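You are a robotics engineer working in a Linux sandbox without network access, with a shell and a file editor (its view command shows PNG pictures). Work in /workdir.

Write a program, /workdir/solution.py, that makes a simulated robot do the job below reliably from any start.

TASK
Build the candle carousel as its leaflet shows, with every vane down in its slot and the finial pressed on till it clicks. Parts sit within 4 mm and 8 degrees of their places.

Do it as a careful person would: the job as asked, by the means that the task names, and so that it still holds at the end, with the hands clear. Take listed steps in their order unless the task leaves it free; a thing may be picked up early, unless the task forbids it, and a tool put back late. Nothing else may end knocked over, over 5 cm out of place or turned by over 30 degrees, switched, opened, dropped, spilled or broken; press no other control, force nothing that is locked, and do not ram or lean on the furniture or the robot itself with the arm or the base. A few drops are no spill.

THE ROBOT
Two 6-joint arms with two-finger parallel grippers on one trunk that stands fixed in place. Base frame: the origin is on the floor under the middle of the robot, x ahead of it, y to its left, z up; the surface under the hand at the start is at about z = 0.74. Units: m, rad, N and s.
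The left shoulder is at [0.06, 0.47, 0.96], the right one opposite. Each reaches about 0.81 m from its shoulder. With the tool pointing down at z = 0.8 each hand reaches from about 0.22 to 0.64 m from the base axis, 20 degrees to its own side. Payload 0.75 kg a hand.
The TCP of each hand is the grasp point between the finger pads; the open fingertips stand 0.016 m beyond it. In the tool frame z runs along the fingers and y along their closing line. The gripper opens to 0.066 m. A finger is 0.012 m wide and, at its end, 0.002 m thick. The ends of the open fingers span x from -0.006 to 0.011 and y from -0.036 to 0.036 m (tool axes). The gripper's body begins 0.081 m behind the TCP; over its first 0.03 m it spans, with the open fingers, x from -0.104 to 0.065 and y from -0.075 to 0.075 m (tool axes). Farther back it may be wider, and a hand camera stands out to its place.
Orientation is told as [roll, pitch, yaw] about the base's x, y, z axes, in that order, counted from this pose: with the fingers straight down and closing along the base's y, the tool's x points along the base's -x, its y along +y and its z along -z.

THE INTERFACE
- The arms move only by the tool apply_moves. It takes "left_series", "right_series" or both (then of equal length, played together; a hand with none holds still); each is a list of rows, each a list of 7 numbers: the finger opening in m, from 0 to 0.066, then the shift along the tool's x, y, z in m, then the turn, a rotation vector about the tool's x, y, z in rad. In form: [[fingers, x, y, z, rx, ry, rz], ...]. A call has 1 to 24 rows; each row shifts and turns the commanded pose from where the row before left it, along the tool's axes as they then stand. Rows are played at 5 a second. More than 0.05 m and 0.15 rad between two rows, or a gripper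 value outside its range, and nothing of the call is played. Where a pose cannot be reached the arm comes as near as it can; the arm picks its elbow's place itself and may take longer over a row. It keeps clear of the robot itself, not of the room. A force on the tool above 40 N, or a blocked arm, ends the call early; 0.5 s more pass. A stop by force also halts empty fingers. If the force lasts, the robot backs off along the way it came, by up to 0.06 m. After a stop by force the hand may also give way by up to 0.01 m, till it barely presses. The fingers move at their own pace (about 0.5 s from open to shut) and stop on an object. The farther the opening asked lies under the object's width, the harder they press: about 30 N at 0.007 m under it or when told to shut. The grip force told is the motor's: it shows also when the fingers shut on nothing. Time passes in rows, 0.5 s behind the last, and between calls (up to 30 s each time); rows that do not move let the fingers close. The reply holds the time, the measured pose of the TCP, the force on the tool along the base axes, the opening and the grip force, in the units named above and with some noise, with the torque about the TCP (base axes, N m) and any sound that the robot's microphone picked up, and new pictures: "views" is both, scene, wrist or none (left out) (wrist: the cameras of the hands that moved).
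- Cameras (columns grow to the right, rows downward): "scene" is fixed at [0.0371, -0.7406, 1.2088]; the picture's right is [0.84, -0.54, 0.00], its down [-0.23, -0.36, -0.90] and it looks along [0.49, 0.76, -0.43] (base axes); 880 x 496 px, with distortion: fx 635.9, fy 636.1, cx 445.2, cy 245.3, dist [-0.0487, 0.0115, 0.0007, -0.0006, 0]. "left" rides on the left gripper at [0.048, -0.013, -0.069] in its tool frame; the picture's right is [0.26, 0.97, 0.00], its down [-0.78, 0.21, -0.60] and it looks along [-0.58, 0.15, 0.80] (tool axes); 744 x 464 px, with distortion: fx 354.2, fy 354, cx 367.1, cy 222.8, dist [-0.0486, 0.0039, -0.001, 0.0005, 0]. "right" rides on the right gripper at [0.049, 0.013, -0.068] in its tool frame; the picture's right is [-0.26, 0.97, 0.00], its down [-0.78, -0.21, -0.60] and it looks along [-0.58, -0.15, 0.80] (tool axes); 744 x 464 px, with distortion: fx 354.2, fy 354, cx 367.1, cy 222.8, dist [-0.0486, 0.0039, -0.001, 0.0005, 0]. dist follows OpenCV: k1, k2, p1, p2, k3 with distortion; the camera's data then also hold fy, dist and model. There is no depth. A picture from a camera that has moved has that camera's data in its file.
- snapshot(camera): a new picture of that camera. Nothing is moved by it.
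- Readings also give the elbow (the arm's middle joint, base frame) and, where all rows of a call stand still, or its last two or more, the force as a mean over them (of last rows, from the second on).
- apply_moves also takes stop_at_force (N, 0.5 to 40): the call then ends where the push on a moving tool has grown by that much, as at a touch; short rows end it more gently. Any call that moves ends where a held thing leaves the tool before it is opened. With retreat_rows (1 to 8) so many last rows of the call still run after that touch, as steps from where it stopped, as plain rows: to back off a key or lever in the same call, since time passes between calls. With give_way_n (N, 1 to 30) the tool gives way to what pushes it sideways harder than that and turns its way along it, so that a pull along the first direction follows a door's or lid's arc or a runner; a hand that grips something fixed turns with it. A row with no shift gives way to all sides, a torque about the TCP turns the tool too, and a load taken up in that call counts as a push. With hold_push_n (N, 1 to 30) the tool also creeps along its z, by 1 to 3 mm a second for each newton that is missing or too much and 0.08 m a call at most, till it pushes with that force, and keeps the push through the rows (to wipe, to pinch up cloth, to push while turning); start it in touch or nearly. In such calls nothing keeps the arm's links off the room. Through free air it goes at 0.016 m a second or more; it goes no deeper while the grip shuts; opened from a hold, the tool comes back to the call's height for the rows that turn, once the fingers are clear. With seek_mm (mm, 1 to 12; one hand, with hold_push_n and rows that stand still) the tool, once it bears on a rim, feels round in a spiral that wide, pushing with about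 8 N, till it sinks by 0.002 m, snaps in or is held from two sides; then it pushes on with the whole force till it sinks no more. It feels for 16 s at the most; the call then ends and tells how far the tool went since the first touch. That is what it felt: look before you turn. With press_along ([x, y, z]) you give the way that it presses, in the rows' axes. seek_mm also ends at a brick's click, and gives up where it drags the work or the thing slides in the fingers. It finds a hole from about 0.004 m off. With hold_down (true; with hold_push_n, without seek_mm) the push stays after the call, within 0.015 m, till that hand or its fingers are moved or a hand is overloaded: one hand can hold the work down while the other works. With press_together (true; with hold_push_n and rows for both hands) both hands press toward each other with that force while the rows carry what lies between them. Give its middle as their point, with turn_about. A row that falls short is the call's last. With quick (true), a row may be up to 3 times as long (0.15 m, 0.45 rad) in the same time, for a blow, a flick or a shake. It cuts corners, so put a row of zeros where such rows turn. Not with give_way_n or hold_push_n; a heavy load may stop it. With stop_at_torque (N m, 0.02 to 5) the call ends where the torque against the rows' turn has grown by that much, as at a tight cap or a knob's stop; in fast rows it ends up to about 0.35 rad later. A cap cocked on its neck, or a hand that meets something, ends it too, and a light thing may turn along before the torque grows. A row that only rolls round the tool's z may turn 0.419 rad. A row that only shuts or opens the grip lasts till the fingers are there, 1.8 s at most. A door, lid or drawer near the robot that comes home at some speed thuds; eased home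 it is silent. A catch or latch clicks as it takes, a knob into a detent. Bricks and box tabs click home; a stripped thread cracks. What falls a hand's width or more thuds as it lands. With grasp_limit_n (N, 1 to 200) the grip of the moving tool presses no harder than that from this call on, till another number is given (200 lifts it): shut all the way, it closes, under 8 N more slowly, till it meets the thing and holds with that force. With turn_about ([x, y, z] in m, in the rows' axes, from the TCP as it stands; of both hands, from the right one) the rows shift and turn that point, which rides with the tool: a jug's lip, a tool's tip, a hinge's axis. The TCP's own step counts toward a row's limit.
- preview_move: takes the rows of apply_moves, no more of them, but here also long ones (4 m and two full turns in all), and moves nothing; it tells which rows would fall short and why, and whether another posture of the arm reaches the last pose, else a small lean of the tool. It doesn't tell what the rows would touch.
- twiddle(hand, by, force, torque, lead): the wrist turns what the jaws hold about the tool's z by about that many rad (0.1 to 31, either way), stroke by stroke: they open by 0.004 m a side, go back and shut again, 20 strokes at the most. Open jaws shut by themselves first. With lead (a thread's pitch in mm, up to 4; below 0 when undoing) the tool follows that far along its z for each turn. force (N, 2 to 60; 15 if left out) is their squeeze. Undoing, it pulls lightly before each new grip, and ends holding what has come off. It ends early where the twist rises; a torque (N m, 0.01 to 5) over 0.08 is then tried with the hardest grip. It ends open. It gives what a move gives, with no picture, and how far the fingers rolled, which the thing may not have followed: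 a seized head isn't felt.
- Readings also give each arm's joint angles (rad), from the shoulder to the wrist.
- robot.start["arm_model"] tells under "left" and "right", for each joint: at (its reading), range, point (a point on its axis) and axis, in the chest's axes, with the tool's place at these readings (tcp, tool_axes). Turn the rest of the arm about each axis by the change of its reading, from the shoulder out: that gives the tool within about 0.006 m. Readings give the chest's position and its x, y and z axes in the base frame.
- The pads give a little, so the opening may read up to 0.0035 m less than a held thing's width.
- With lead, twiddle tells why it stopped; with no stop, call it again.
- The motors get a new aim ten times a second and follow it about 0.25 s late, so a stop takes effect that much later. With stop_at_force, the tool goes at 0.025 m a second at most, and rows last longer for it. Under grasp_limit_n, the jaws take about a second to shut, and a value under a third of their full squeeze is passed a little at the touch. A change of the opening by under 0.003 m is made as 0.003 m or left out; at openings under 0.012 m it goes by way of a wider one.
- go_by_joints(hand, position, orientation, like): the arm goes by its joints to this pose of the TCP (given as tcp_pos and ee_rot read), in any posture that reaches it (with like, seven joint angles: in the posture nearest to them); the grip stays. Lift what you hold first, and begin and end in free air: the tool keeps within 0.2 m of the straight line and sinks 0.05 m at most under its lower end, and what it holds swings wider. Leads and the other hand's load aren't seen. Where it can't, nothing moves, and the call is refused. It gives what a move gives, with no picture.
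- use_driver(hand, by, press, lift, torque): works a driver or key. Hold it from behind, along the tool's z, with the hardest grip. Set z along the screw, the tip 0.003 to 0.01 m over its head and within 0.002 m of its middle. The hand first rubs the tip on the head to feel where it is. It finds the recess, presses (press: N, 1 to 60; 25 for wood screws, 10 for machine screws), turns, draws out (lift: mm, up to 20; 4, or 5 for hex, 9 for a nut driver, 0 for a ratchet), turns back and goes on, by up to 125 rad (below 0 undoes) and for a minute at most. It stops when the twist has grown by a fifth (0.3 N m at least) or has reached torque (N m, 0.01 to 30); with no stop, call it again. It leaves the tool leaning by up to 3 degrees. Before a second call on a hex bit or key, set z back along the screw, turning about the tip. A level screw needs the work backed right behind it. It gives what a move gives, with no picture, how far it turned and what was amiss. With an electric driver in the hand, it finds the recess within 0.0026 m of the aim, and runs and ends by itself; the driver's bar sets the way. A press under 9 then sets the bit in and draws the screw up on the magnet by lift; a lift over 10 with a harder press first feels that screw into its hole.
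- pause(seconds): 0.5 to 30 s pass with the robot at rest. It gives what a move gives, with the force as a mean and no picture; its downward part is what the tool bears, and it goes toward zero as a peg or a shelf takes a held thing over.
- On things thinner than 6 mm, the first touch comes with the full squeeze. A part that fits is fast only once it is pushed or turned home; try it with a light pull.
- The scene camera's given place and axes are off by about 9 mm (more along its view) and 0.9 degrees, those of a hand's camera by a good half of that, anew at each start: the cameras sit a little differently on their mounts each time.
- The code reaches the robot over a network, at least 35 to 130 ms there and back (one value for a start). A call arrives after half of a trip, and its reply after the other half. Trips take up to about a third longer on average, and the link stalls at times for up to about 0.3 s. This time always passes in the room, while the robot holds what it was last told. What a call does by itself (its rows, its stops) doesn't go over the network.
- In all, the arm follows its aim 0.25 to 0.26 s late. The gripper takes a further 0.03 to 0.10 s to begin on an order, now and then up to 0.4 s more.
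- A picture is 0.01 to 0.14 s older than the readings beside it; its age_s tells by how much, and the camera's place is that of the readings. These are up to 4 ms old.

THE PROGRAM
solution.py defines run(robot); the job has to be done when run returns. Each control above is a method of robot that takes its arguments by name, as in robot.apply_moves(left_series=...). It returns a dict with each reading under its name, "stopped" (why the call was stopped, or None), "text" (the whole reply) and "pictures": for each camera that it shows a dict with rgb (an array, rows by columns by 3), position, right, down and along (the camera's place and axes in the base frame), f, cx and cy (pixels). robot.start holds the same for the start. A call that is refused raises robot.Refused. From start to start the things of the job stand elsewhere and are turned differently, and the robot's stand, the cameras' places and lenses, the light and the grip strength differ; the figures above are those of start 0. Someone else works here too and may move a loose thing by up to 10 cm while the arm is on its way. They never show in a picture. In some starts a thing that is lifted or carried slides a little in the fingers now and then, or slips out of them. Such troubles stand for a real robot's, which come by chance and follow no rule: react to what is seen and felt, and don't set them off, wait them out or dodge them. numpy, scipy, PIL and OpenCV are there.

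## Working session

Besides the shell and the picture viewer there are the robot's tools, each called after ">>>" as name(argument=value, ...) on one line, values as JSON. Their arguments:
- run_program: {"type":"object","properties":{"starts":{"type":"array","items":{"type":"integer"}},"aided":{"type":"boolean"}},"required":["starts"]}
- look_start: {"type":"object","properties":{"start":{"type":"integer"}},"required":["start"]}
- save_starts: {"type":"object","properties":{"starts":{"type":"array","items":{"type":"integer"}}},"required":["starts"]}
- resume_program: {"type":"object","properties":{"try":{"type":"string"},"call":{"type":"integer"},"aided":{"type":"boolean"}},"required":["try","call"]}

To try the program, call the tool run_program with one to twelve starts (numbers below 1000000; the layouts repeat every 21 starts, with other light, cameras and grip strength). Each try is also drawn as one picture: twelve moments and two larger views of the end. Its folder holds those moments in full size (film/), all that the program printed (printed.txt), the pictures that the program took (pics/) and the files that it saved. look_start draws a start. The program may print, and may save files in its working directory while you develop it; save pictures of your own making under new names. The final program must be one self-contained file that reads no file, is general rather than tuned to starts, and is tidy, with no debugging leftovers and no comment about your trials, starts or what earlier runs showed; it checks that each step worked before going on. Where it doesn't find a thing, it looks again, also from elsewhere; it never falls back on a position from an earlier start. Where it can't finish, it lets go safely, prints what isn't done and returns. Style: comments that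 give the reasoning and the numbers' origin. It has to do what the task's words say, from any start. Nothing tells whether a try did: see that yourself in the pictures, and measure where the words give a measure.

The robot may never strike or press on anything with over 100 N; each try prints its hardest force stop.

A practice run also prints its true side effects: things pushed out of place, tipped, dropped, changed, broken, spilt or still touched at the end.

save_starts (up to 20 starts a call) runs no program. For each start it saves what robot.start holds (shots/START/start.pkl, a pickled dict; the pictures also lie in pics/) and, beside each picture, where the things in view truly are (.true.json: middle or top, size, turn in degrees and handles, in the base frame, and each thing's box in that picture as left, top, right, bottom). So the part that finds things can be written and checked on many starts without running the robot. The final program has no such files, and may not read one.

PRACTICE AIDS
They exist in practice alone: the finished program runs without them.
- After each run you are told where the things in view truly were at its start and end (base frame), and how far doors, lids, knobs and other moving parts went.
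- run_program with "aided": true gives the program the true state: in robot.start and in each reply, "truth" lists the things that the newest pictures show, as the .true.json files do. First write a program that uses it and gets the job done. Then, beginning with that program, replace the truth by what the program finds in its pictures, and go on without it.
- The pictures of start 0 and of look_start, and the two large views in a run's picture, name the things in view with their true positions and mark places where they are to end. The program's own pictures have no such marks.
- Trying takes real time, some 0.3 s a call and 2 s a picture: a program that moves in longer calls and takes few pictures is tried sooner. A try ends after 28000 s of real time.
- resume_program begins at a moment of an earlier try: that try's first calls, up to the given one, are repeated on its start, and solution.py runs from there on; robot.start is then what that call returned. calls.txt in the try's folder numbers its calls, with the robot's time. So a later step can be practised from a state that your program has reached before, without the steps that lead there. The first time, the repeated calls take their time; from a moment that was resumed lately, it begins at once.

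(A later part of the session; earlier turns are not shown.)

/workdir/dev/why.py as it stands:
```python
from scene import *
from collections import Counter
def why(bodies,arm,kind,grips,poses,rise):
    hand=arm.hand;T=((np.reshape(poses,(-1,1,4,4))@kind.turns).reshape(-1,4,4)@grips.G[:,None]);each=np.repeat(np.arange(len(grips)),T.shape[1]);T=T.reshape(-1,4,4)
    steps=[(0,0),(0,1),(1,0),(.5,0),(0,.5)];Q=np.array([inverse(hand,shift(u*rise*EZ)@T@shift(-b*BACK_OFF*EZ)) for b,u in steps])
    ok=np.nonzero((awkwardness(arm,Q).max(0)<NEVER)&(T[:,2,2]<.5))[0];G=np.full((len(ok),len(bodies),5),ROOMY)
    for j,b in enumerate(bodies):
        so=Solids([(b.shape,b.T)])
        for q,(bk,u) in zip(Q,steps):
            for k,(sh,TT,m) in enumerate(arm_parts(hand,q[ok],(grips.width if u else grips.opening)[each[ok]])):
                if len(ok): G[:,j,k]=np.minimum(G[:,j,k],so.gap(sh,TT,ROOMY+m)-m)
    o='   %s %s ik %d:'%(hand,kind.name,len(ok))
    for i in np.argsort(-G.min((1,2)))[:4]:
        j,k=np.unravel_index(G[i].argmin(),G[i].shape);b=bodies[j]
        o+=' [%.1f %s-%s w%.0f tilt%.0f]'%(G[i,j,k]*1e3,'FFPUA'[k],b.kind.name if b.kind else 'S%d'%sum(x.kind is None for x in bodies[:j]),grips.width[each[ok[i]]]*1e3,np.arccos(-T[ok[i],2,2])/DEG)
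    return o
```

```bash
cd /workdir && cat dev/harness.py dev/main_solution.py dev/det.py dev/showm.py build.py py dev/ed.py
```

```text
"""Development wrapper: logs, checkpoints, stored views."""
import os;os.environ['OMP_NUM_THREADS']=os.environ['OPENBLAS_NUM_THREADS']='1'
import sys,time,pickle,traceback,glob,io
sys.path.insert(0,'/workdir/dev')
import sol
from sol import *
np.set_printoptions(precision=1,suppress=True,linewidth=220)
KNOWN={('kind',n):k for n,k in KINDS.items()};KNOWN.update({('shape',n):k.shape for n,k in KINDS.items()})
IDS={id(v):k for k,v in KNOWN.items()}
class Rec:
    def __init__(s,robot,n=0): s._r=robot;s.start=robot.start;s.Refused=robot.Refused;s.n=n;s.t=robot.start.get('t',0);s.truth=None
    def __getattr__(s,k):
        def f(**kw):
            s.n+=1;r=getattr(s._r,k)(**kw);s.t=r.get('t',s.t)
            if r.get('truth'): s.truth=r['truth']
            t=r.get('text','');x=[l for l in t.splitlines() if any(w in l.lower() for w in('sound','heard','click','thud','short','left the tool'))]
            if r.get('stopped') or x: log('   !',k,r.get('stopped'),x)
            return r
        return f
class P(pickle.Pickler):
    def persistent_id(s,o): return ('robot',) if isinstance(o,Rec) else IDS.get(id(o))
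def dump(o,f):
    with open(f,'wb') as h: P(h).dump(o)
def undump(f,robot=None):
    class U(pickle.Unpickler):
        def persistent_load(s,k): return robot if k==('robot',) else KNOWN[k]
    return U(open(f,'rb')).load()
def _gs(s):
    d={k:v for k,v in s.__dict__.items() if k!='smooth'};d['rgb']=cv2.imencode('.png',d['rgb'])[1];return d
def _ss(s,d):
    s.__dict__.update(d)
    if s.rgb.ndim<3: s.rgb=cv2.imdecode(s.rgb,1)
View.__getstate__=_gs;View.__setstate__=_ss
R=None;LOG=None
def log(*a,show=False):
    global LOG
    if LOG is None: LOG=open('log.txt','w')
    print('%4d %4.0f'%(R.n,R.t) if R else '',*a,file=LOG,flush=True)
    if show: print('%d %.0f'%(R.n,R.t),*a,flush=True)
def mm(x): return np.r_[x[:3]*1e3,x[3:]/DEG]
def wrapm(cls,name):
    def deco(f):
        orig=getattr(cls,name);setattr(cls,name,lambda self,*a,**k:f(orig,self,*a,**k))
    return deco
STATE={'m':0}
@wrapm(Watch,'measure')
def _(orig,s,views,spreads,hand,*a,**k):
    b0={b:b.T for b in spreads};STATE['m']+=1;nm='m_%04d.pkl'%R.n
    P_=orig(s,views,spreads,hand,*a,**k)
    o=' '.join('%s %.2f/%d %s'%(b.kind.name,b.match,b.points,mm(between(T,b.T))) for b,T in b0.items())
    if len(b0)>1:
        X=[b.pose(s.rig.stances) for b in b0];o=o[:0]+' '.join('%s %.2f/%d d%.1f'%(b.kind.name,b.match,b.points,norm(between(T,b.T)[:3])*1e3) for b,T in b0.items())+' rel %s'%mm(between(X[1],X[0]))
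    st=[mm(between(x.T,T))[:3] for x,T in P_.items() if isinstance(x,Stance) and x is not s.arms[hand].stance]
    log('   fit',hand[0],len(views),o,*st)
    dump((views,list(spreads),s.things,{x:T for x,T in P_.items() if isinstance(x,Stance)},b0,spreads),nm);return P_
@wrapm(Rig,'settle')
def _(orig,s,hand,goal,point,*a,**k):
    n=R.n;r=orig(s,hand,goal,point,*a,**k);log('   settle',hand[0],R.n-n,'%.2f'%(r*1e3),(apply(s.tool(hand),point)-apply(goal,point))*1e3);return r
@wrapm(Rig,'sink')
def _(orig,s,hand,point,depth,**k):
    p=apply(s.tool(hand),point);orig(s,hand,point,depth,**k);log('   sink %.1f'%(depth*1e3),(apply(s.tool(hand),point)-p)*1e3,'F',np.array(s.reply[hand+'_ft_force']))
@wrapm(Rig,'straight')
def _(orig,s,hand,goal,*a,**k):
    orig(s,hand,goal,*a,**k);log('   straight',hand[0],(s.tool(hand)-goal)[:3,3]*1e3,'F',np.array(s.reply[hand+'_ft_force']),'o %.1f'%(s.reply[hand+'_opening']*1e3))
@wrapm(Rig,'fingers')
def _(orig,s,hand,o,**k):
    r=orig(s,hand,o,**k);log('   fingers',hand[0],'%.1f->%.1f'%(o*1e3,r*1e3),s.reply[hand+'_grasp_force']);return r
@wrapm(Hands,'pick')
def _(orig,s,part,hand,grip,T):
    log(' pick',part.kind.name,hand,part.T[:3,3]*1e3,'up',part.T[2,:3],'w %.1f cost %.1f tilt %.0f skew %.0f'%(grip.width[0]*1e3,grip.cost[0],np.arccos(-T[2,2])/DEG,norm(between(grip.G[0],grip.open_at[0])[3:])/DEG),'at',apply(grip.G[0],PADS)*1e3);return orig(s,part,hand,grip,T)
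@wrapm(Hands,'hand_over')
def _(orig,s,part,T,held,taken):
    checkpoint(s);log(' handover',part.hand,T[:3,3]*1e3,'w %.1f'%(taken.width[0]*1e3),'at',apply(taken.G[0],PADS)*1e3);return orig(s,part,T,held,taken)
@wrapm(Mounting,'run')
def _(orig,s):
    checkpoint(s.job);log(' mount',s.part.kind.name,s.hand,s.seat[:3,3]*1e3,'tilt %.0f'%(np.arccos(-s.tool_at(0)[2,2])/DEG));return orig(s)
@wrapm(Job,'confirm')
def _(orig,s,step,part,*a):
    seats=s.free_seats(step);r=orig(s,step,part,*a);T=inv(s.support(step).T)@part.T;log(' mounted' if r else ' NOT mounted',part.kind.name,mm(between(step.nearest(seats,T),T)),'%.2f'%part.match);return r
@wrapm(Job,'recover')
def _(orig,s,t):
    log(traceback.format_exc(limit=-3).replace('/workdir/dev/','')[-420:] if 0 else '',' TROUBLE',t,[f.name for f in traceback.extract_tb(t.__traceback__) if f.name not in('_','<lambda>')][1:]);checkpoint(s,'tr');STATE['t']=STATE.get('t',0)+1
    if STATE['t']>STATE.get('most',99): raise RuntimeError('enough')
    return orig(s,t)
@wrapm(Hands,'put_down')
def _(orig,s,part):
    log(' put down',part.kind.name,part.hand);return orig(s,part)
@wrapm(Watch,'forget')
def _(orig,s,b):
    orig(s,b);log(' forget',b.kind.name,s.lost[-1].middle*1e3)
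@wrapm(Job,'bring')
def _(orig,s,*a):
    checkpoint(s);return orig(s,*a)
@wrapm(Watch,'detect')
def _(orig,s,views,P_,least):
    dump((views,s.things,P_,least),'d_%04d.pkl'%R.n);n=len(s.things);orig(s,views,P_,least);log(' detect',len(views),' '.join('%s %.2f'%(b.kind.name[:4],b.match)+(' %s up %.2f'%(b.T[:3,3]*1e3,b.T[2,2]) if n else '') for b in s.things[n:]),'missing',s.missing(),show=bool(n))
MOVES=[]
@wrapm(Rig,'follow')
def _(orig,s,paths,**k):
    pre={h:(s.arms[h].stance.q.copy(),s.arms[h].aim.copy(),{w:v.copy() for w,v in s.arms[h].learnt.items()},s.arms[h].aims(p-s.arms[h].offsets)) for h,p in paths.items()}
    orig(s,paths,**k)
    for h,p in paths.items():
        a=s.arms[h];q0,a0,L,(aims,way)=pre[h]
        MOVES.append(dict(n=R.n,h=h,q0=q0,a0=a0,L=L,aims=np.array(aims),way=way,path=p-a.offsets,q=a.stance.q,aim=a.aim,learn=k.get('learn',True),grip=a.grip))
def checkpoint(job,name='ck'):
    rp=job.rig.reply;job.rig.reply={k:v for k,v in rp.items() if k!='pictures' and k not in HANDS and k!='scene'};dump(job,name+'_%04d.pkl'%R.n);job.rig.reply=rp
def start(robot):
    """-> job, resumed"""
    global R
    if robot.start.get('t',0)>1:
        run,n=open('/workdir/resume.txt').read().split();R=Rec(robot,int(n));job=undump('/workdir/runs/%s/ck_%04d.pkl'%(run,int(n)),R)
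        log('resume; tcp diff',[(np.array(robot.start[h+'_tcp_pos'])-job.rig.reply[h+'_tcp_pos'])*1e3 for h in HANDS] if 'left_tcp_pos' in robot.start else '-');return job,True
    R=Rec(robot);return Job(R),False
def guarded(f):
    t=time.process_time()
    try: f()
    except Exception as e: log(traceback.format_exc(limit=-4));log('FAILED',repr(e),show=True)
    pickle.dump(MOVES,open('moves.pkl','wb'));log('cpu %.0f'%(time.process_time()-t),show=True)
import sys;sys.path.insert(0,'/workdir/dev')
from harness import *
def run(robot):
    job,resumed=start(robot)
    def f():
        if not resumed: job.survey()
        job.build()
    guarded(f)
from harness import *
from tools import overlay,sheet
def look_at(run,n,name,p):
    views,things,P,least=undump('runs/%s/d_%04d.pkl'%(run,n));kind=KINDS[name];p=np.array(p)
    t=time.time();vol=Volume(views,(*P.min(0)[:2]-.03,TABLE-.009),(*P.max(0)[:2]+.03,.9))
    for b in things:
        if not b.hand: vol.explain(b)
    print(len(views),'views; vol %.0fs'%(time.time()-t),'near',[int(norm(v.T[:3,3]-p)*1e3) for v in best_views(views,p,12)])
    for poses in vol.propose(kind,4,[b for b in things if b.kind is kind]):
        b=refine(views,kind,poses,things);print(apply(poses[0],kind.shape.middle)*1e3,'score %.2f'%vol.score(kind,poses[0][None])[0],len(poses),'->',b.middle*1e3,b.T[2,:3],'%.2f/%d'%(b.match,b.points))
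    c=vol.cells(p);A=vol.agree[:,max(c[0]-40,0):c[0]+40,max(c[1]-40,0):c[1]+40,:12].max(3)[int(kind.colours[0])]
    ims=[cv2.cvtColor(cv2.resize(A[::-1,::-1],(300,240),interpolation=0),cv2.COLOR_GRAY2RGB)]
    for v in best_views(views,p,7):
        c=np.clip(v.project(p).astype(int),(150,120),(594,344));ims.append(v.smooth[c[1]-120:c[1]+120,c[0]-150:c[0]+150].copy())
    sheet(ims,4)
if __name__=='__main__': look_at(sys.argv[1],int(sys.argv[2]),sys.argv[3],[float(x)*1e-3 for x in sys.argv[4:7]])
from harness import *
from tools import overlay,sheet
def loadm(run,n): return undump('/workdir/runs/%s/m_%04d.pkl'%(run,n))
if __name__=='__main__':
    run=sys.argv[1];ims=[];lab=[];full='f' in sys.argv
    for n in [int(a) for a in sys.argv[2:] if a.isdigit()]:
        views,bodies,things,T,b0,sp=loadm(run,n)
        if len(bodies)>1:
            P=[b.pose(views[0].stances) for b in bodies];print(n,mm(between(P[1],P[0])))
        for v in views:
            b=bodies[0];c=v.project(apply(b.pose(v.stances),np.array([[0,0,0.]])))[0].astype(int);c=np.clip(c,(150,110),(594,354))
            ims.append(overlay(v,bodies,T,1 if full else 2.3,box=[0,0,744,464] if full else [c[0]-150,c[1]-110,c[0]+150,c[1]+110],gain=1.4));lab.append('%d %s'%(n,v.hand))
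    sheet(ims,2,labels=lab)
"""Concatenate src/*.py into dev/sol.py (and into solution.py with the argument 'final')."""
import glob,sys
s='\n\n'.join(open(f).read().rstrip('\n')+'\n' for f in sorted(glob.glob('/workdir/src/*.py')))
open('/workdir/dev/sol.py','w').write(s)
if 'final' in sys.argv: open('/workdir/solution.py','w').write(s)
#!/bin/sh
cd /workdir; python build.py; rm -f v/a.png v/b.png
OMP_NUM_THREADS=1 OPENBLAS_NUM_THREADS=1 PYTHONPATH=$PYTHONPATH:/workdir/dev exec python "$@"
def sub(p,*pairs):
    import glob
    p=glob.glob('/workdir/src/%s*'%p)[0] if p[0].isdigit() else p
    s=open(p).read()
    for a,b in zip(pairs[::2],pairs[1::2]):
        assert s.count(a)==1,(p,a,s.count(a));s=s.replace(a,b)
    open(p,'w').write(s)
def cut(p,a,b,new):
    import glob
    p=glob.glob('/workdir/src/%s*'%p)[0] if p[0].isdigit() else p
    s=open(p).read();assert s.count(a)==1,(p,a,s.count(a));i=s.index(a);j=s.index(b,i) if b else len(s)
    open(p,'w').write(s[:i]+new+s[j:])
```

```bash
cd /workdir && cat src/80_plan.py src/75_grips.py && ls runs | tr '\n' ' ' && grep -l "detect" runs/01[6-9]*/log.txt runs/02*/log.txt
```

```text
# ---------------------------------------------------------------------------------------------
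# Planning: which hand takes a part how, and whether it has to change hands on its way
# ---------------------------------------------------------------------------------------------

LIFT = 30 * MM     # a part is lifted straight up by this much
HOVER = 12 * MM    # and brought to this height above what it goes onto
HANDOVER = 3.      # the cost of changing hands


def holding(solids, arm, kind, grips, poses, rise):
    """The grips, priced with the least cost of holding a part in one of the poses (coming or
    going with open fingers, and rising or sinking with the part); and the tool's poses then."""
    T = (np.reshape(poses, (-1, 1, 4, 4)) @ kind.turns).reshape(-1, 4, 4) @ grips.open_at[:, None]
    steps = [(0, 0), (0, 1), (1, 0), (.5, 0), (0, .5)]

    def posture(T, back, up):
        return inverse(arm.hand, shift(up * rise * EZ) @ T @ shift(-back * BACK_OFF * EZ))

    # The postures are judged first; a wrist that lies this low would put the palm into the table.
    costs = np.where(T[..., 2, 3] - .1 * T[..., 2, 2] > TABLE + .04, 0, NEVER)
    for back, up in steps[:3]:
        alive = costs < NEVER
        q = posture(T[alive], back, up)
        if back == up:
            there = np.zeros(costs.shape + (6,))
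            there[alive] = q
        costs[alive] = np.maximum(costs[alive], awkwardness(arm, q) + NEVER * (abs(q - there[alive]).max(1) > .7))
    # Then the clearances, for each grip only as long as it may still gain by another pose.
    order, totals = np.argsort(costs, 1), np.full(costs.shape, NEVER)
    for some in np.split(order, (2, 6, 16), axis=1):
        i, j = np.nonzero(np.take_along_axis(costs, some, 1) < totals.min(1, keepdims=True) - .3)
        j, gaps = some[i, j], np.full(len(i), ROOMY)
        for back, up in steps:
            opening = (grips.width if up else grips.opening)[i]
            gaps = np.minimum(gaps, solids.least_gap(arm_parts(arm.hand, posture(T[i, j], back, up), opening)))
            i, j, gaps = (a[tightness(gaps) < NEVER] for a in (i, j, gaps))
        totals[i, j] = costs[i, j] + tightness(gaps)
    return grips.priced(grips.cost + totals.min(1)), T[np.arange(len(T)), totals.argmin(1)]


def pair_costs(held, grips):
    """The cost of coming into each of the grips while the other hand has the part in `held`."""
    D = inv(held.G[0]) @ grips.G
    # The hands need room for their bodies; so they have to come from different sides.
    apart = np.arccos(np.clip(D[:, 2, 2], -1, 1))
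    alive, gaps = np.nonzero(apart > 55 * DEG)[0], np.full(len(grips), ROOMY)
    giver = Solids((shape, T) for opening, back in ((held.width, 0), (held.opening, 0), (held.opening, BACK_OFF))
                   for shape, T, _ in gripper_parts(shift(-back * EZ), opening[0]))
    for back in (0, BACK_OFF):
        parts = gripper_parts(D[alive] @ shift(-back * EZ), grips.opening[alive])
        gaps[alive] = np.minimum(gaps[alive], giver.least_gap(parts[::-1]))
        alive = alive[gaps[alive] > 2 * MM]
    costs = np.full(len(grips), NEVER)
    costs[alive] = tightness(gaps[alive] - 1.2 * MM) + grips.cost[alive] + held.cost[0] + HANDOVER
    return costs


class Route:
    """Plans the way of one part to one of the seats, past solids among which it isn't counted.
    Tool poses like the `shunned` ones, in which something has gone wrong, cost more."""

    def __init__(self, arms, kind, solids, seats, depth, shunned):
        self.arms, self.kind, self.solids, self.seats, self.rise = arms, kind, solids, seats, depth + HOVER
        self.shunned = shunned
        self.turns = kind.turns[::1 if kind.fold else 3]
        self.grips, self.known_ends, self.known_stands = GRIPS[kind.name], {}, {}

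    def holding(self, hand, grips, poses, rise):
        grips, T = holding(self.solids, self.arms[hand], self.kind, grips, poses, rise)
        return grips.priced(grips.cost + sum(2 * resemblance(T, S) for S in self.shunned)), T

    def picks(self, hand, part, skewed):
        grips = self.grips
        if skewed:
            grips = Grips.joined([grips, grips.skewed(part.shape, 3000 if self.kind.fold else 600)])
        return self.holding(hand, grips, part.T, LIFT)[0].best(100)

    def mounting(self, hand, grips):
        return self.holding(hand, Grips.of(grips.G, grips.width, grips.cost), self.seats, self.rise)

    def ends(self, hand):
        """The best grips in which a hand can mount the part."""
        if hand not in self.known_ends:
            self.known_ends[hand] = self.mounting(hand, self.grips)[0].best(24)
        return self.known_ends[hand]

    def stands(self, hand):
        """Random tool poses in which a hand can hold out a part to the other one, with their costs."""
        if hand not in self.known_stands:
            side, n = np.sign(SHOULDER[hand][1]), 9000
            T = shift(DICE.uniform((.3, -.2, .84), (.52, .2, 1.12), (n, 3))) @ tool_turn(
                side * DICE.uniform(-2.4, .3, n), np.arccos(DICE.uniform(-.6, 1, n)), DICE.uniform(-np.pi, np.pi, n))
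            q, away = inverse(hand, T), inverse(hand, T @ shift(-BACK_OFF * EZ))
            # What slips from a low hold does not bounce far.
            costs = awkwardness(self.arms[hand], np.array([q, away])).max(0) + 4 * (T[:, 2, 3] - .84)
            good = np.nonzero(costs < 2.5)[0]
            self.known_stands[hand] = T[good], costs[good]
        return self.known_stands[hand]

    def meeting(self, hand, held, taken):
        """The cost and the giver's tool pose for passing the part from one grip into another."""
        T, costs = self.stands(hand)
        U = T @ inv(held.G[0]) @ taken.G[0]
        q, p = inverse(hand, T), [inverse(OTHER[hand], U @ shift(-back * EZ)) for back in (0, BACK_OFF)]
        costs = costs + awkwardness(self.arms[OTHER[hand]], np.array(p)).max(0) + NEVER * (abs(p[0] - p[1]).max(1) > .5)
        order = np.argsort(costs)[:40]
        order = order[costs[order] < NEVER]
        load = Body(self.kind.shape, inv(held.G[0]))
        order = order[self.solids.least_gap(arm_parts(hand, q[order], held.opening[0], load)) >= ROOMY]
        order = order[self.solids.least_gap(arm_parts(OTHER[hand], p[0][order], taken.opening[0])) >= ROOMY]
        for k in order[:4]:
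            giver, taker = arm_parts(hand, q[k], 0.), arm_parts(OTHER[hand], np.array(p)[:, k], 0.)
            if min(Solids(part[:2] for part in giver[3:]).least_gap(taker).min(),
                   Solids(part[:2] for part in giver).least_gap(taker[3:]).min()) >= ROOMY:
                return costs[k], T[k]
        return NEVER, None

    def by_one_handover(self, hand, held):
        """Chains of grips with their costs, leaving out that of the meetings."""
        ends = self.ends(OTHER[hand]).turned(self.turns)
        costs = np.array([pair_costs(held[a], ends) for a in range(len(held))])
        for a, b in zip(*np.unravel_index(np.argsort(costs, None), costs.shape)):
            yield costs[a, b], (held[a], ends[b])

    def by_two_handovers(self, hand, held):
        turns, ends = self.turns, self.ends(hand).best(8)
        relay = self.grips.best(150 if self.kind.fold else 50).turned(turns)
        if len(ends):
            first, second = (np.array([pair_costs(grips[k], relay) for k in range(len(grips))]) for grips in (held, ends))
            first, second = (costs.reshape(len(costs), -1, len(turns)).swapaxes(0, 1) for costs in (first, second))
            total = first.min((1, 2)) + second.min((1, 2))
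            for c in np.argsort(total):
                (a, s), (b, t) = (np.unravel_index(costs[c].argmin(), costs.shape[1:]) for costs in (first, second))
                last = ends[b].turned(turns[None, s] @ inv(turns[t]))
                yield total[c], (held[a], relay[c * len(turns) + s], last)

    def plan(self, sources):
        """The cheapest way on from the grips that each hand has or can get.

        Gives the cost, the hand, its chain of grips and the giver's tool pose at the first handover."""
        best = NEVER, None, (), None
        for hand, held in sources.items():
            direct = held.priced(self.mounting(hand, held)[0].cost).best(1)
            if len(direct) and direct.cost[0] < best[0]:
                best = direct.cost[0], hand, (direct,), None
        for count, chains, most in ((1, self.by_one_handover, 16), (2, self.by_two_handovers, 8)):
            for hand, held in sources.items():
                if len(held) and held.cost.min() + count * (HANDOVER + 1) < best[0]:
                    for cost, chain in itertools.islice(chains(hand, held.best(most)), 60):
                        if cost + count >= best[0]:
                            break
                        meetings = []
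                        for giver, a, b in zip((hand, OTHER[hand]), chain, chain[1:]):
                            if cost < best[0]:
                                meetings.append(self.meeting(giver, a, b))
                                cost += meetings[-1][0]
                        if cost < best[0]:
                            best = cost, hand, chain, meetings[0][1]
        return best
# ---------------------------------------------------------------------------------------------
# Ways to hold the parts
# ---------------------------------------------------------------------------------------------

BACK_OFF = 25 * MM    # how far the open fingers come and go along their own length
PADS = np.array([3, 0, 10]) * MM   # where the pads meet a part, in the tool frame


def resemblance(A, B):
    """1 for equal tool poses, falling to 0 at about 23 mm or 35 degrees between them."""
    return np.maximum(1 - norm(norm((A - B)[..., :3, :] * (1, 0, 1, 30))) / .7, 0)


class Grips:
    """Poses of the tool in a part's frame: `G` as it holds the part and `open_at` before the fingers
    shut. Each has the width between the pads, the opening with which they come, and a cost."""

    def __init__(self, G, open_at, width, opening, cost):
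        self.G, self.open_at, self.width, self.opening, self.cost = G, open_at, width, opening, cost

    @classmethod
    def of(cls, G, width, cost=0.):
        G = np.reshape(G, (-1, 4, 4))
        width, cost = (np.broadcast_to(a, len(G)) for a in (width, cost))
        # Openings under 12 mm are not set directly; 4 mm a side are well beyond the arm's scatter.
        return cls(G, G, width, np.clip(width + 8 * MM, 13 * MM, OPEN), cost)

    @classmethod
    def joined(cls, sets):
        return cls(*map(np.concatenate, zip(*[vars(grips).values() for grips in sets])))

    def __len__(self):
        return len(self.G)

    def __getitem__(self, index):
        return Grips(*[a[np.atleast_1d(index)] for a in vars(self).values()])

    def turned(self, turns):
        """Each grip after each of the turns of the part."""
        return Grips(*[(turns @ a[:, None]).reshape(-1, 4, 4) if a.ndim > 1 else a.repeat(len(turns))
                       for a in vars(self).values()])

    def priced(self, cost):
        return Grips(self.G, self.open_at, self.width, self.opening, np.minimum(cost, NEVER))

    def best(self, count):
        """The cheapest ones, but not many that are alike."""
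        chosen, costs = [], self.cost.copy()
        while len(chosen) < count and costs.min(initial=NEVER) < NEVER:
            chosen.append(costs.argmin())
            costs = np.maximum(costs, self.cost + 3 * resemblance(self.G, self.G[chosen[-1]]))
            costs[chosen] = NEVER
        return self[np.array(chosen, int)]

    def room(self, shape):
        """How near the part comes to the open fingers on their way in."""
        part = Solids([(shape, np.eye(4))])
        return np.min([part.least_gap(gripper_parts(self.open_at @ shift(-back * BACK_OFF * EZ), self.opening))
                       for back in (0, .5, 1)], 0)

    def skewed(self, shape, count):
        """Grips that come up to 35 degrees askew; a light part swings into line as the pads shut."""
        grips = self[DICE.integers(len(self), size=count)]
        skews = unit(DICE.normal(size=(count, 3)) * (1, 0, 1)) * DICE.uniform(8, 35, (count, 1)) * DEG
        grips.open_at = grips.G @ shift(PADS) @ pose(rotation(skews), np.zeros(3)) @ shift(-PADS)
        grips.opening = np.minimum(grips.opening + .03 * norm(skews), OPEN)
        grips.cost = grips.cost + .5 + 8 * norm(skews) ** 2
        return grips[grips.room(shape) > 2 * MM]


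def pinches(point, width, cost, T=np.eye(4), sides=(0,), depths=(9,), step=7.5):
    """Grips that close on a point (mm) along the y axis of T, coming from all round that axis;
    `depths` are the point's z in the tool frame, where the fingers end at 16."""
    roll, side, depth = grid(np.arange(0, 360, step) * DEG, np.array(sides) * DEG, depths)
    G = shift(np.array(point) * MM) @ T @ turn(1, roll) @ turn(2, side) @ shift(-np.outer(depth, MM * EZ) - PADS * EX)
    return Grips.of(G, width * MM, cost + .15 * (depth - 9))


def grips_on(shape, *spots):
    """Those of the pinches in which nothing but the pads comes near the part."""
    grips = Grips.joined(spots)
    touch = Solids([(shape, np.eye(4))]).least_gap(gripper_parts(grips.G, grips.width))
    return grips[(grips.room(shape) > .9 * MM) & (touch > -.4 * MM)]


BOTH = (0, 180)
ON_BLADE = pose(BLADE @ turn(0, 90 * DEG), np.zeros(3))
GRIPS = {
    'platter': grips_on(PLATTER, *[pinches((0, 0, z), 6, cost, turn(2, a * DEG), step=15)
                                   for z, cost in ((100, 0), (70, .2), (140, .6)) for a in range(0, 120, 15)]),
    'tree': grips_on(TREE, pinches((0, 0, 16.5), 26, 0, depths=(9, 12)), pinches((0, 0, 4.5), 16.8, 1, depths=(11.5,)),
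                     pinches((0, 0, 28.5), 20.8, 2.5, depths=(11,)), pinches((0, 0, 40.5), 14.8, 3, depths=(11,))),
    'post': grips_on(POST, pinches((0, 0, 88), 15, .1), pinches((0, 0, 60), 15, 0), pinches((0, 0, 10), 24, 1)),
    'beam': grips_on(BEAM, *[pinches((0, y, 5), 22, y / 40, turn(2, 90 * DEG), BOTH, (11, 13)) for y in (0, 25, 50)]),
    'taper': grips_on(TAPER, *[pinches((0, 0, z), 12.8, cost, depths=(9, 12)) for z, cost in ((54, 0), (32, .1), (10, 1))]),
    'hub': grips_on(HUB, pinches((0, 0, 12), 54, 0, turn(2, 90 * DEG), BOTH)),
    'vane': grips_on(VANE, pinches((4.6, 0, 10.5), 6.2, 0, sides=BOTH, depths=(9, 12)),
                     pinches((0, 0, -6.5), 4.1, 1.5, sides=BOTH, depths=(11,), step=15),
                     pinches((8.5, 0, 8.85), 17.7, 1.5, turn(0, 90 * DEG), BOTH, (13,), 15),
                     *[pinches((x, 0, 11.9), 2.2, x / 60, ON_BLADE, BOTH, (11,)) for x in (32, 50, 68)]),
    'finial': grips_on(FINIAL, pinches((0, 0, 30), 18.2, 0, depths=(10, 12.5)), pinches((0, 0, 5), 14.2, .5, depths=(12,))),
}
003_start0 004_start0 004_start1 004_start2 004_start3 005_start2 006_start2 006_start7 006_start9 007_start10 007_start2 008_start0 008_start1 008_start10 008_start11 008_start2 008_start3 008_start4 008_start5 008_start6 008_start7 008_start8 008_start9 009_start1 009_start11 010_start0 010_start1 011_start2 011_start6 012_start2 013_start2 014_start2 015_start2 016_start2 017_start2 018_start2 019_start2 020_start2 021_start2 runs/016_start2/log.txt
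runs/021_start2/log.txt
```

```bash
cd /workdir && cat src/70_room.py; cat dev/t2.py
```

```text
# ---------------------------------------------------------------------------------------------
# Keeping clear of things
# ---------------------------------------------------------------------------------------------

NEVER = 1e3      # the cost of what cannot be done
ROOMY = .016     # clearances are not worked out beyond this
HOME = {hand: np.array([0, -.39, 1.75, 0, 1.3, 0]) for hand in HANDS}


class Solids:
    """The convex pieces of placed shapes, given as (shape, pose)."""

    def __init__(self, placed):
        self.placed = list(placed)
        self.planes = np.vstack([shape.planes @ inv(T) for shape, T in self.placed]).astype(np.float32)
        bounds = np.array([(P.min(0), P.max(0)) for shape, T in self.placed for P in (apply(T, h) for h in shape.hulls)])
        self.low, self.high = np.float32(bounds[:, 0]), np.float32(bounds[:, 1])

    def gap(self, shape, T, most=ROOMY):
        """How far a shape in each of the poses T stays from these solids."""
        if len(T) > 250:
            return np.concatenate([self.gap(shape, T[k:k + 250], most) for k in range(0, len(T), 250)])
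        points, centres, radii = shape.bunches
        gaps, centres, reach = np.full(len(T), most), np.float32(apply(T, centres)), np.float32(radii[:, None] + most)
        low, high = centres - reach, centres + reach
        # Boxes round all poses, then round each pose and each bunch, sort out what is far away.
        k = np.nonzero(((self.low < high.max((0, 1), initial=-9)) & (self.high > low.min((0, 1), initial=9))).all(1))[0]
        i, j = np.nonzero(((self.low[k] < high.max(1)[:, None]) & (self.high[k] > low.min(1)[:, None])).all(2))
        j, b = np.nonzero(((self.low[k := k[j], None] < high[i]) & (self.high[k, None] > low[i])).all(2))
        i, planes = i[j], self.planes[k[j]]
        near = ((planes[..., :3] @ centres[i, b, :, None])[..., 0] + planes[..., 3]).max(1) < reach[b, 0]
        i, b, planes = i[near], b[near], planes[near] @ np.float32(T[i[near]])
        np.minimum.at(gaps, i, (planes[..., :3] @ np.float32(points[b]).transpose(0, 2, 1) + planes[..., 3:]).max(1).min(1))
        return gaps

    def least_gap(self, parts):
        """The least gap of several shapes, given as (shape, poses, margin), for each set of poses."""
        gaps = np.full(len(parts[0][1]), ROOMY)
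        for shape, T, margin in parts:
            alive = gaps > -1 * MM
            gaps[alive] = np.minimum(gaps[alive], self.gap(shape, T[alive], ROOMY + margin) - margin)
        return gaps


def gripper_parts(T, opening):
    """The margins make up for the spacing of the feelers, and for what the model leaves out."""
    return [(finger, F, 0.) for finger, F in finger_poses(T, opening)] + [(PALM, T, 5 * MM)]


def arm_parts(hand, q, opening, load=None):
    frames = link_frames(hand, q)
    return (gripper_parts(frames[-1], opening) + [(link, frames[k], 12 * MM) for k, link in LINKS.items()]
            + ([(load.shape, frames[-1] @ load.T, 0.)] if load else []))


def awkwardness(arm, q):
    """The cost of postures. They keep some way from the joints' ends, from a stretched elbow and
    a straight wrist (where rows are ambiguous), and from folding the bracket onto the forearm."""
    read = q - arm.offsets
    spare = np.minimum(read - JOINT_LOW, JOINT_HIGH - read) - (.04, .02, .04, .08, .05, .08)
    fold = 2 - .35 * np.maximum(-np.cos(q[..., 5]), 0) - read[..., 4]
    slack = np.stack([spare.min(-1), read[..., 2] - .38, read[..., 4] - .16, fold], -1)
    cost = (np.maximum(1 - slack / (.12, .35, .3, .15), 0) ** 2).sum(-1) + .03 * (q[..., 3] ** 2 + q[..., 5] ** 2)
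    return np.where(slack.min(-1) > 0, cost, NEVER)


def tightness(gap, least=.8 * MM):
    """The cost of a small clearance."""
    return np.where(gap > least, 2.5 * np.maximum(1 - gap / (7 * MM), 0) ** 2, NEVER)


def travel(a, b):
    """About how far the hand goes between postures, from each joint's usual lever."""
    return norm((b - a) * (.5, .55, .45, .2, .22, .13))


def find_way(arm, start, goal, solids, opening, load, caution):
    """Postures that lead clear of the solids, and their clearances (a lazy roadmap); None if none do."""
    hand = arm.hand

    def gaps(q):
        return solids.least_gap(arm_parts(hand, q, opening, load))

    # Near a tight end the way may be as tight, but it has to open out from there.
    ends = np.array([start, goal])
    end_gaps = np.minimum(gaps(ends), ROOMY) - 1.5 * MM

    def wanted(q):
        return np.minimum((end_gaps + .12 * caution * travel(q[:, None], ends)).min(1), .004 + .008 * caution)

    def leg(a, b):
        q = np.linspace(a, b, int(travel(a, b) / .008) + 2)[1:]
        gap = gaps(q)
        return (q, gap) if (gap >= wanted(q)).all() else None

    legs = {(0, 1): leg(start, goal)}
    if legs[0, 1]:
        return legs[0, 1]
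    nodes = ends
    for count in (120, 400):
        along = np.clip(DICE.uniform(-.4, 1.4, (count, 1)), 0, 1)
        T = forward(hand, start + along * (goal - start) + DICE.normal(size=(count, 6)) * DICE.random((count, 1)) ** 2
                    * (.25, .1, .1, .6, .4, .6))
        # Ways mostly open upwards, towards the shoulder, or back along the fingers.
        back, up, out = DICE.random((3, count, 1)) ** 1.5
        away = back * unit(SHOULDER[hand] - T[:, :3, 3]) * (.15, .15, 0) + .22 * up * EZ - .08 * out * T[:, :3, 2]
        q = np.vstack([HOME[hand], inverse(hand, shift(away) @ T)])
        q = q[awkwardness(arm, q) < NEVER]
        nodes = np.vstack([nodes, q[gaps(q) >= wanted(q)]])
        lengths = travel(nodes[:, None], nodes) + .04
        for (a, b), found in legs.items():
            lengths[a, b] *= bool(found)
        for _ in range(count):
            before, chain = csgraph.dijkstra(lengths, indices=0, return_predecessors=True)[1], [1]
            while chain[0] > 0:
                chain.insert(0, before[chain[0]])
            if chain[0] < 0:
                break
            for a, b in zip(chain, chain[1:]):
                if (a, b) not in legs:
                    legs[a, b] = leg(nodes[a], nodes[b])
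                if not legs[a, b]:
                    lengths[a, b] = 0
                    break
            else:
                return [np.concatenate(column) for column in zip(*[legs[ab] for ab in zip(chain, chain[1:])])]
    return None


def paced(start, q, gaps):
    """One posture for each row: slow at the ends, at corners (which the lag cuts) and where it is tight."""
    q, gaps = np.vstack([start, q]), np.r_[gaps[0], gaps]
    steps = np.maximum(travel(q[:-1], q[1:]), 1e-9)
    way, s = np.diff(q, axis=0) / steps[:, None], np.r_[0, np.cumsum(steps)]
    bend = np.r_[2, travel(way[:-1], way[1:]), 2]
    speed = np.minimum(np.clip(2.6 * gaps, .006, .042), .004 + .006 / (bend + .1))
    speed[1:] = np.minimum(speed[1:], .13 / np.maximum(norm(way[:, 3:]) + abs(way[:, :3]).sum(1) / 2, 1e-6))
    speed = np.sqrt((speed ** 2 + 2 * .008 * abs(s[:, None] - s)).min(1))
    rows = np.r_[0, np.cumsum(2 * steps / (speed[:-1] + speed[1:]))]
    at = np.linspace(0, rows[-1], int(rows[-1]) + 2)[1:]
    return np.stack([np.interp(at, rows, column) for column in q.T], 1)
import time
from why import *
def seats(base,py=0,hy=30):
    base=pose(turn(2,wrap(heading(base[:3,0]),np.pi)),base[:3,3]);at=lambda T,p:T@shift(np.array(p)*MM)
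    pl=at(base,(0,0,19))@turn(2,py*DEG);hub=at(base,(0,0,176))@turn(2,hy*DEG);sl=hub@SLOT_PLACES;sl[:,:3,3]=apply(hub,SLOT_PLACES[:,:3,3]*MM)
    return [('platter',[pl],23),('tree',[at(pl,p) for p in TREE_PLACES],10),('post',[at(base,p) for p in POST_PLACES],16),('beam',[at(base,(0,0,141))],43),
      ('taper',[at(base,p) for p in CUP_PLACES],12),('hub',[hub],8),('vane',sl[::2],13),('vane',sl[1::2],13),('finial',[at(hub,(0,0,22))],8)]
if __name__=='__main__':
  for s in map(int,sys.argv[1:]):
    cal,V,tr,B=load(s);S,D=surroundings(V,cal.cloud,B[0]);done=[];line='%d:'%s;arms={h:Arm(h,cal) for h in HANDS};t0=time.time()
    for name,ST,depth in seats(B[0].T):
        ST=list(ST);kind=KINDS[name];line+=' | '+name[:4]
        while ST:
            t=time.time();parts=[b for b in B if b.kind is kind and b not in done]
            if not parts: line+=' none';break
            ST.sort(key=lambda T:-T[0,3]);seat=ST.pop(0);p=parts[0]
            for lvl in (0,1,2):
                bs=[b for b in B+S+D*(lvl<2) if b is not p]
                so=Solids((b.shape,b.T) for b in bs);r=Route(arms,kind,so,[seat],depth*MM)
                src={h:r.picks(h,p,lvl>0) for h in HANDS}
                c,h,chain,T=r.plan(src)
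                if h: break
            ns,ne=[len(x) for x in src.values()],[len(r.ends(h)) for h in HANDS] if c>=NEVER else ''
            line+=' %s%d%s:%.1f'%(h[0],len(chain),' sd'[lvl].strip(),c)+('(%.0fs)'%(time.time()-t) if time.time()-t>4 else '') if h else ' FAIL%s%s'%(ns,ne)
            if not h:
                if not any(ns): print('pick',p.T[:3,3],p.T[2,:3],*[why(bs,x,kind,r.grips,[p.T],LIFT)[:110] for x in arms.values()])
                if not any(ne): print('place',(seat-B[0].T)[:3,3]*1e3,*[why(bs,x,kind,r.grips,[seat],r.rise)[:110] for x in arms.values()])
            p.T=seat;done.append(p)
    print(line,'t%.0f'%(time.time()-t0),flush=True)
```

```bash
cd /workdir && grep -E "fit . [12] .* rel|mount|detect|TROUBLE" runs/016_start2/log.txt | cut -c1-150 | awk 'NR%2==0' | head -70; grep -E "detect" runs/021_start2/log.txt | cut -c1-200; ls runs/016_start2/d_* runs/021_start2/d_*
```

```text
 530  940    fit r 2 hub 0.87/306 d0.0 platter 0.89/264 d1.7 rel [ -0.   -1.8 177.8  -0.2   0.1  96.5] [-0.4 -2.   1.4]
 544  956    fit r 2 hub 0.85/332 d0.0 platter 0.91/207 d1.4 rel [  0.8   1.  157.2  -1.5  -0.4  90.7] [-0.2 -2.2  0.6]
 550  961    fit r 2 hub 0.87/344 d0.0 platter 0.92/196 d0.3 rel [  0.2  -0.2 146.   -0.4   0.3  90. ] [-0.5 -2.   1.4]
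 554  966    fit r 2 hub 0.95/376 d0.0 platter 0.92/192 d0.1 rel [  0.4   0.6 145.7  -0.    0.4  89.8] [-0.3 -1.9  1.1]
 567  992  mount vane left [-8.5 14.7 22. ] tilt 21
 584 1021    fit l 2 vane 0.76/145 d0.4 hub 0.94/262 d0.1 rel [ -7.4  12.8  42.8   1.6  -2.  119.9] [0.8 0.1 2. ]
 592 1027    fit l 2 vane 0.69/140 d0.7 hub 0.94/256 d4.6 rel [ -8.3  13.9  41.7   2.3  -1.6 119.9] [-0.3  2.4  2.2]
 598 1033    fit l 2 vane 0.76/107 d0.9 hub 0.94/225 d1.1 rel [ -8.6  14.7  22.3   2.   -0.5 120. ] [ 0.6 -0.1  1.7]
 602 1037    fit l 2 vane 0.84/150 d0.1 hub 0.93/309 d0.0 rel [ -8.8  15.4  22.5  -2.9   2.2 120.1] [-0.   0.4  1.8]
 618 1070  mount vane left [17.  0. 22.] tilt 22
 618 1070  mount vane left [17.  0. 22.] tilt 22
 634 1107    fit l 2 vane 0.84/205 d0.4 hub 0.94/268 d0.6 rel [23.7 -2.6 52.5  2.5 -0.3  0.6] [-0.1 -1.7  2.2]
 649 1127    fit l 2 vane 0.84/177 d0.1 hub 0.92/295 d1.3 rel [20.  -1.4 40.3  2.  -0.5  0.2] [-0.2 -1.6  1.3]
 662 1142    fit l 2 vane 0.78/157 d0.4 hub 0.91/284 d0.7 rel [18.6 -2.1 35.3  1.1 -0.9  0.5] [ 0.2 -2.   1.3]
 683 1166    fit l 2 vane 0.71/187 d0.9 hub 0.92/298 d1.5 rel [17.8 -1.4 42.6  2.   0.   0.1] [ 0.8 -0.9  2.1]
 689 1172    fit l 2 vane 0.78/162 d0.2 hub 0.91/294 d0.6 rel [18.  -0.4 36.3  2.2 -0.4 -0.5] [-0.1 -1.5  1.4]
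 709 1194    fit l 2 vane 0.74/170 d0.4 hub 0.90/284 d1.4 rel [21.7 -2.9 36.4  1.7  0.7  0. ] [ 0.2 -1.8  1.8]
 723 1210    fit l 2 vane 0.78/170 d1.7 hub 0.92/294 d2.8 rel [19.2 -2.2 41.2  0.8  0.1 -1.6] [ 1.2 -0.8  2.3]
 743 1233    fit l 2 vane 0.87/174 d3.4 hub 0.94/300 d2.5 rel [18.2 -2.2 45.8  1.   0.5 -5.1] [-0.5 -1.4  0.6]
 758 1252    fit l 2 vane 0.86/169 d0.5 hub 0.92/286 d0.8 rel [18.9 -1.6 43.2  1.1 -1.2  2.3] [-0.1 -1.1  1.4]
 776 1272    fit l 2 vane 0.84/172 d0.1 hub 0.92/287 d0.1 rel [16.8 -1.2 42.4  2.5 -1.2 -1.1] [-0.2 -1.8  1.4]
 782 1278    fit l 2 vane 0.77/99 d7.1 hub 0.66/291 d0.7 rel [19.   2.8 20.9  1.7  1.  -0.3] [-2.1  2.7  2.6]
 786 1282    fit l 2 vane 0.80/184 d0.1 hub 0.92/296 d0.0 rel [17.8  0.4 22.3  0.5  2.9 -0.2] [ 0.4 -1.2  1.2]
 793 1308   TROUBLE there is no clear way for the left arm ['bring', 'pick', 'go']
 819 1376  detect 9 vane 0.90 [655.3 213.5 744.8] up 0.34 missing []
 834 1433   TROUBLE the vane has shifted ['bring', 'pick']
 644 1162  detect 13  missing ['finial']
 692 1285  detect 32  missing ['finial', 'vane']
 853 1706  detect 95  missing ['finial', 'vane']
1041 2182  detect 75  missing ['finial', 'vane']
runs/016_start2/d_0819.pkl
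runs/021_start2/d_0644.pkl
runs/021_start2/d_0692.pkl
runs/021_start2/d_0853.pkl
runs/021_start2/d_1041.pkl
```

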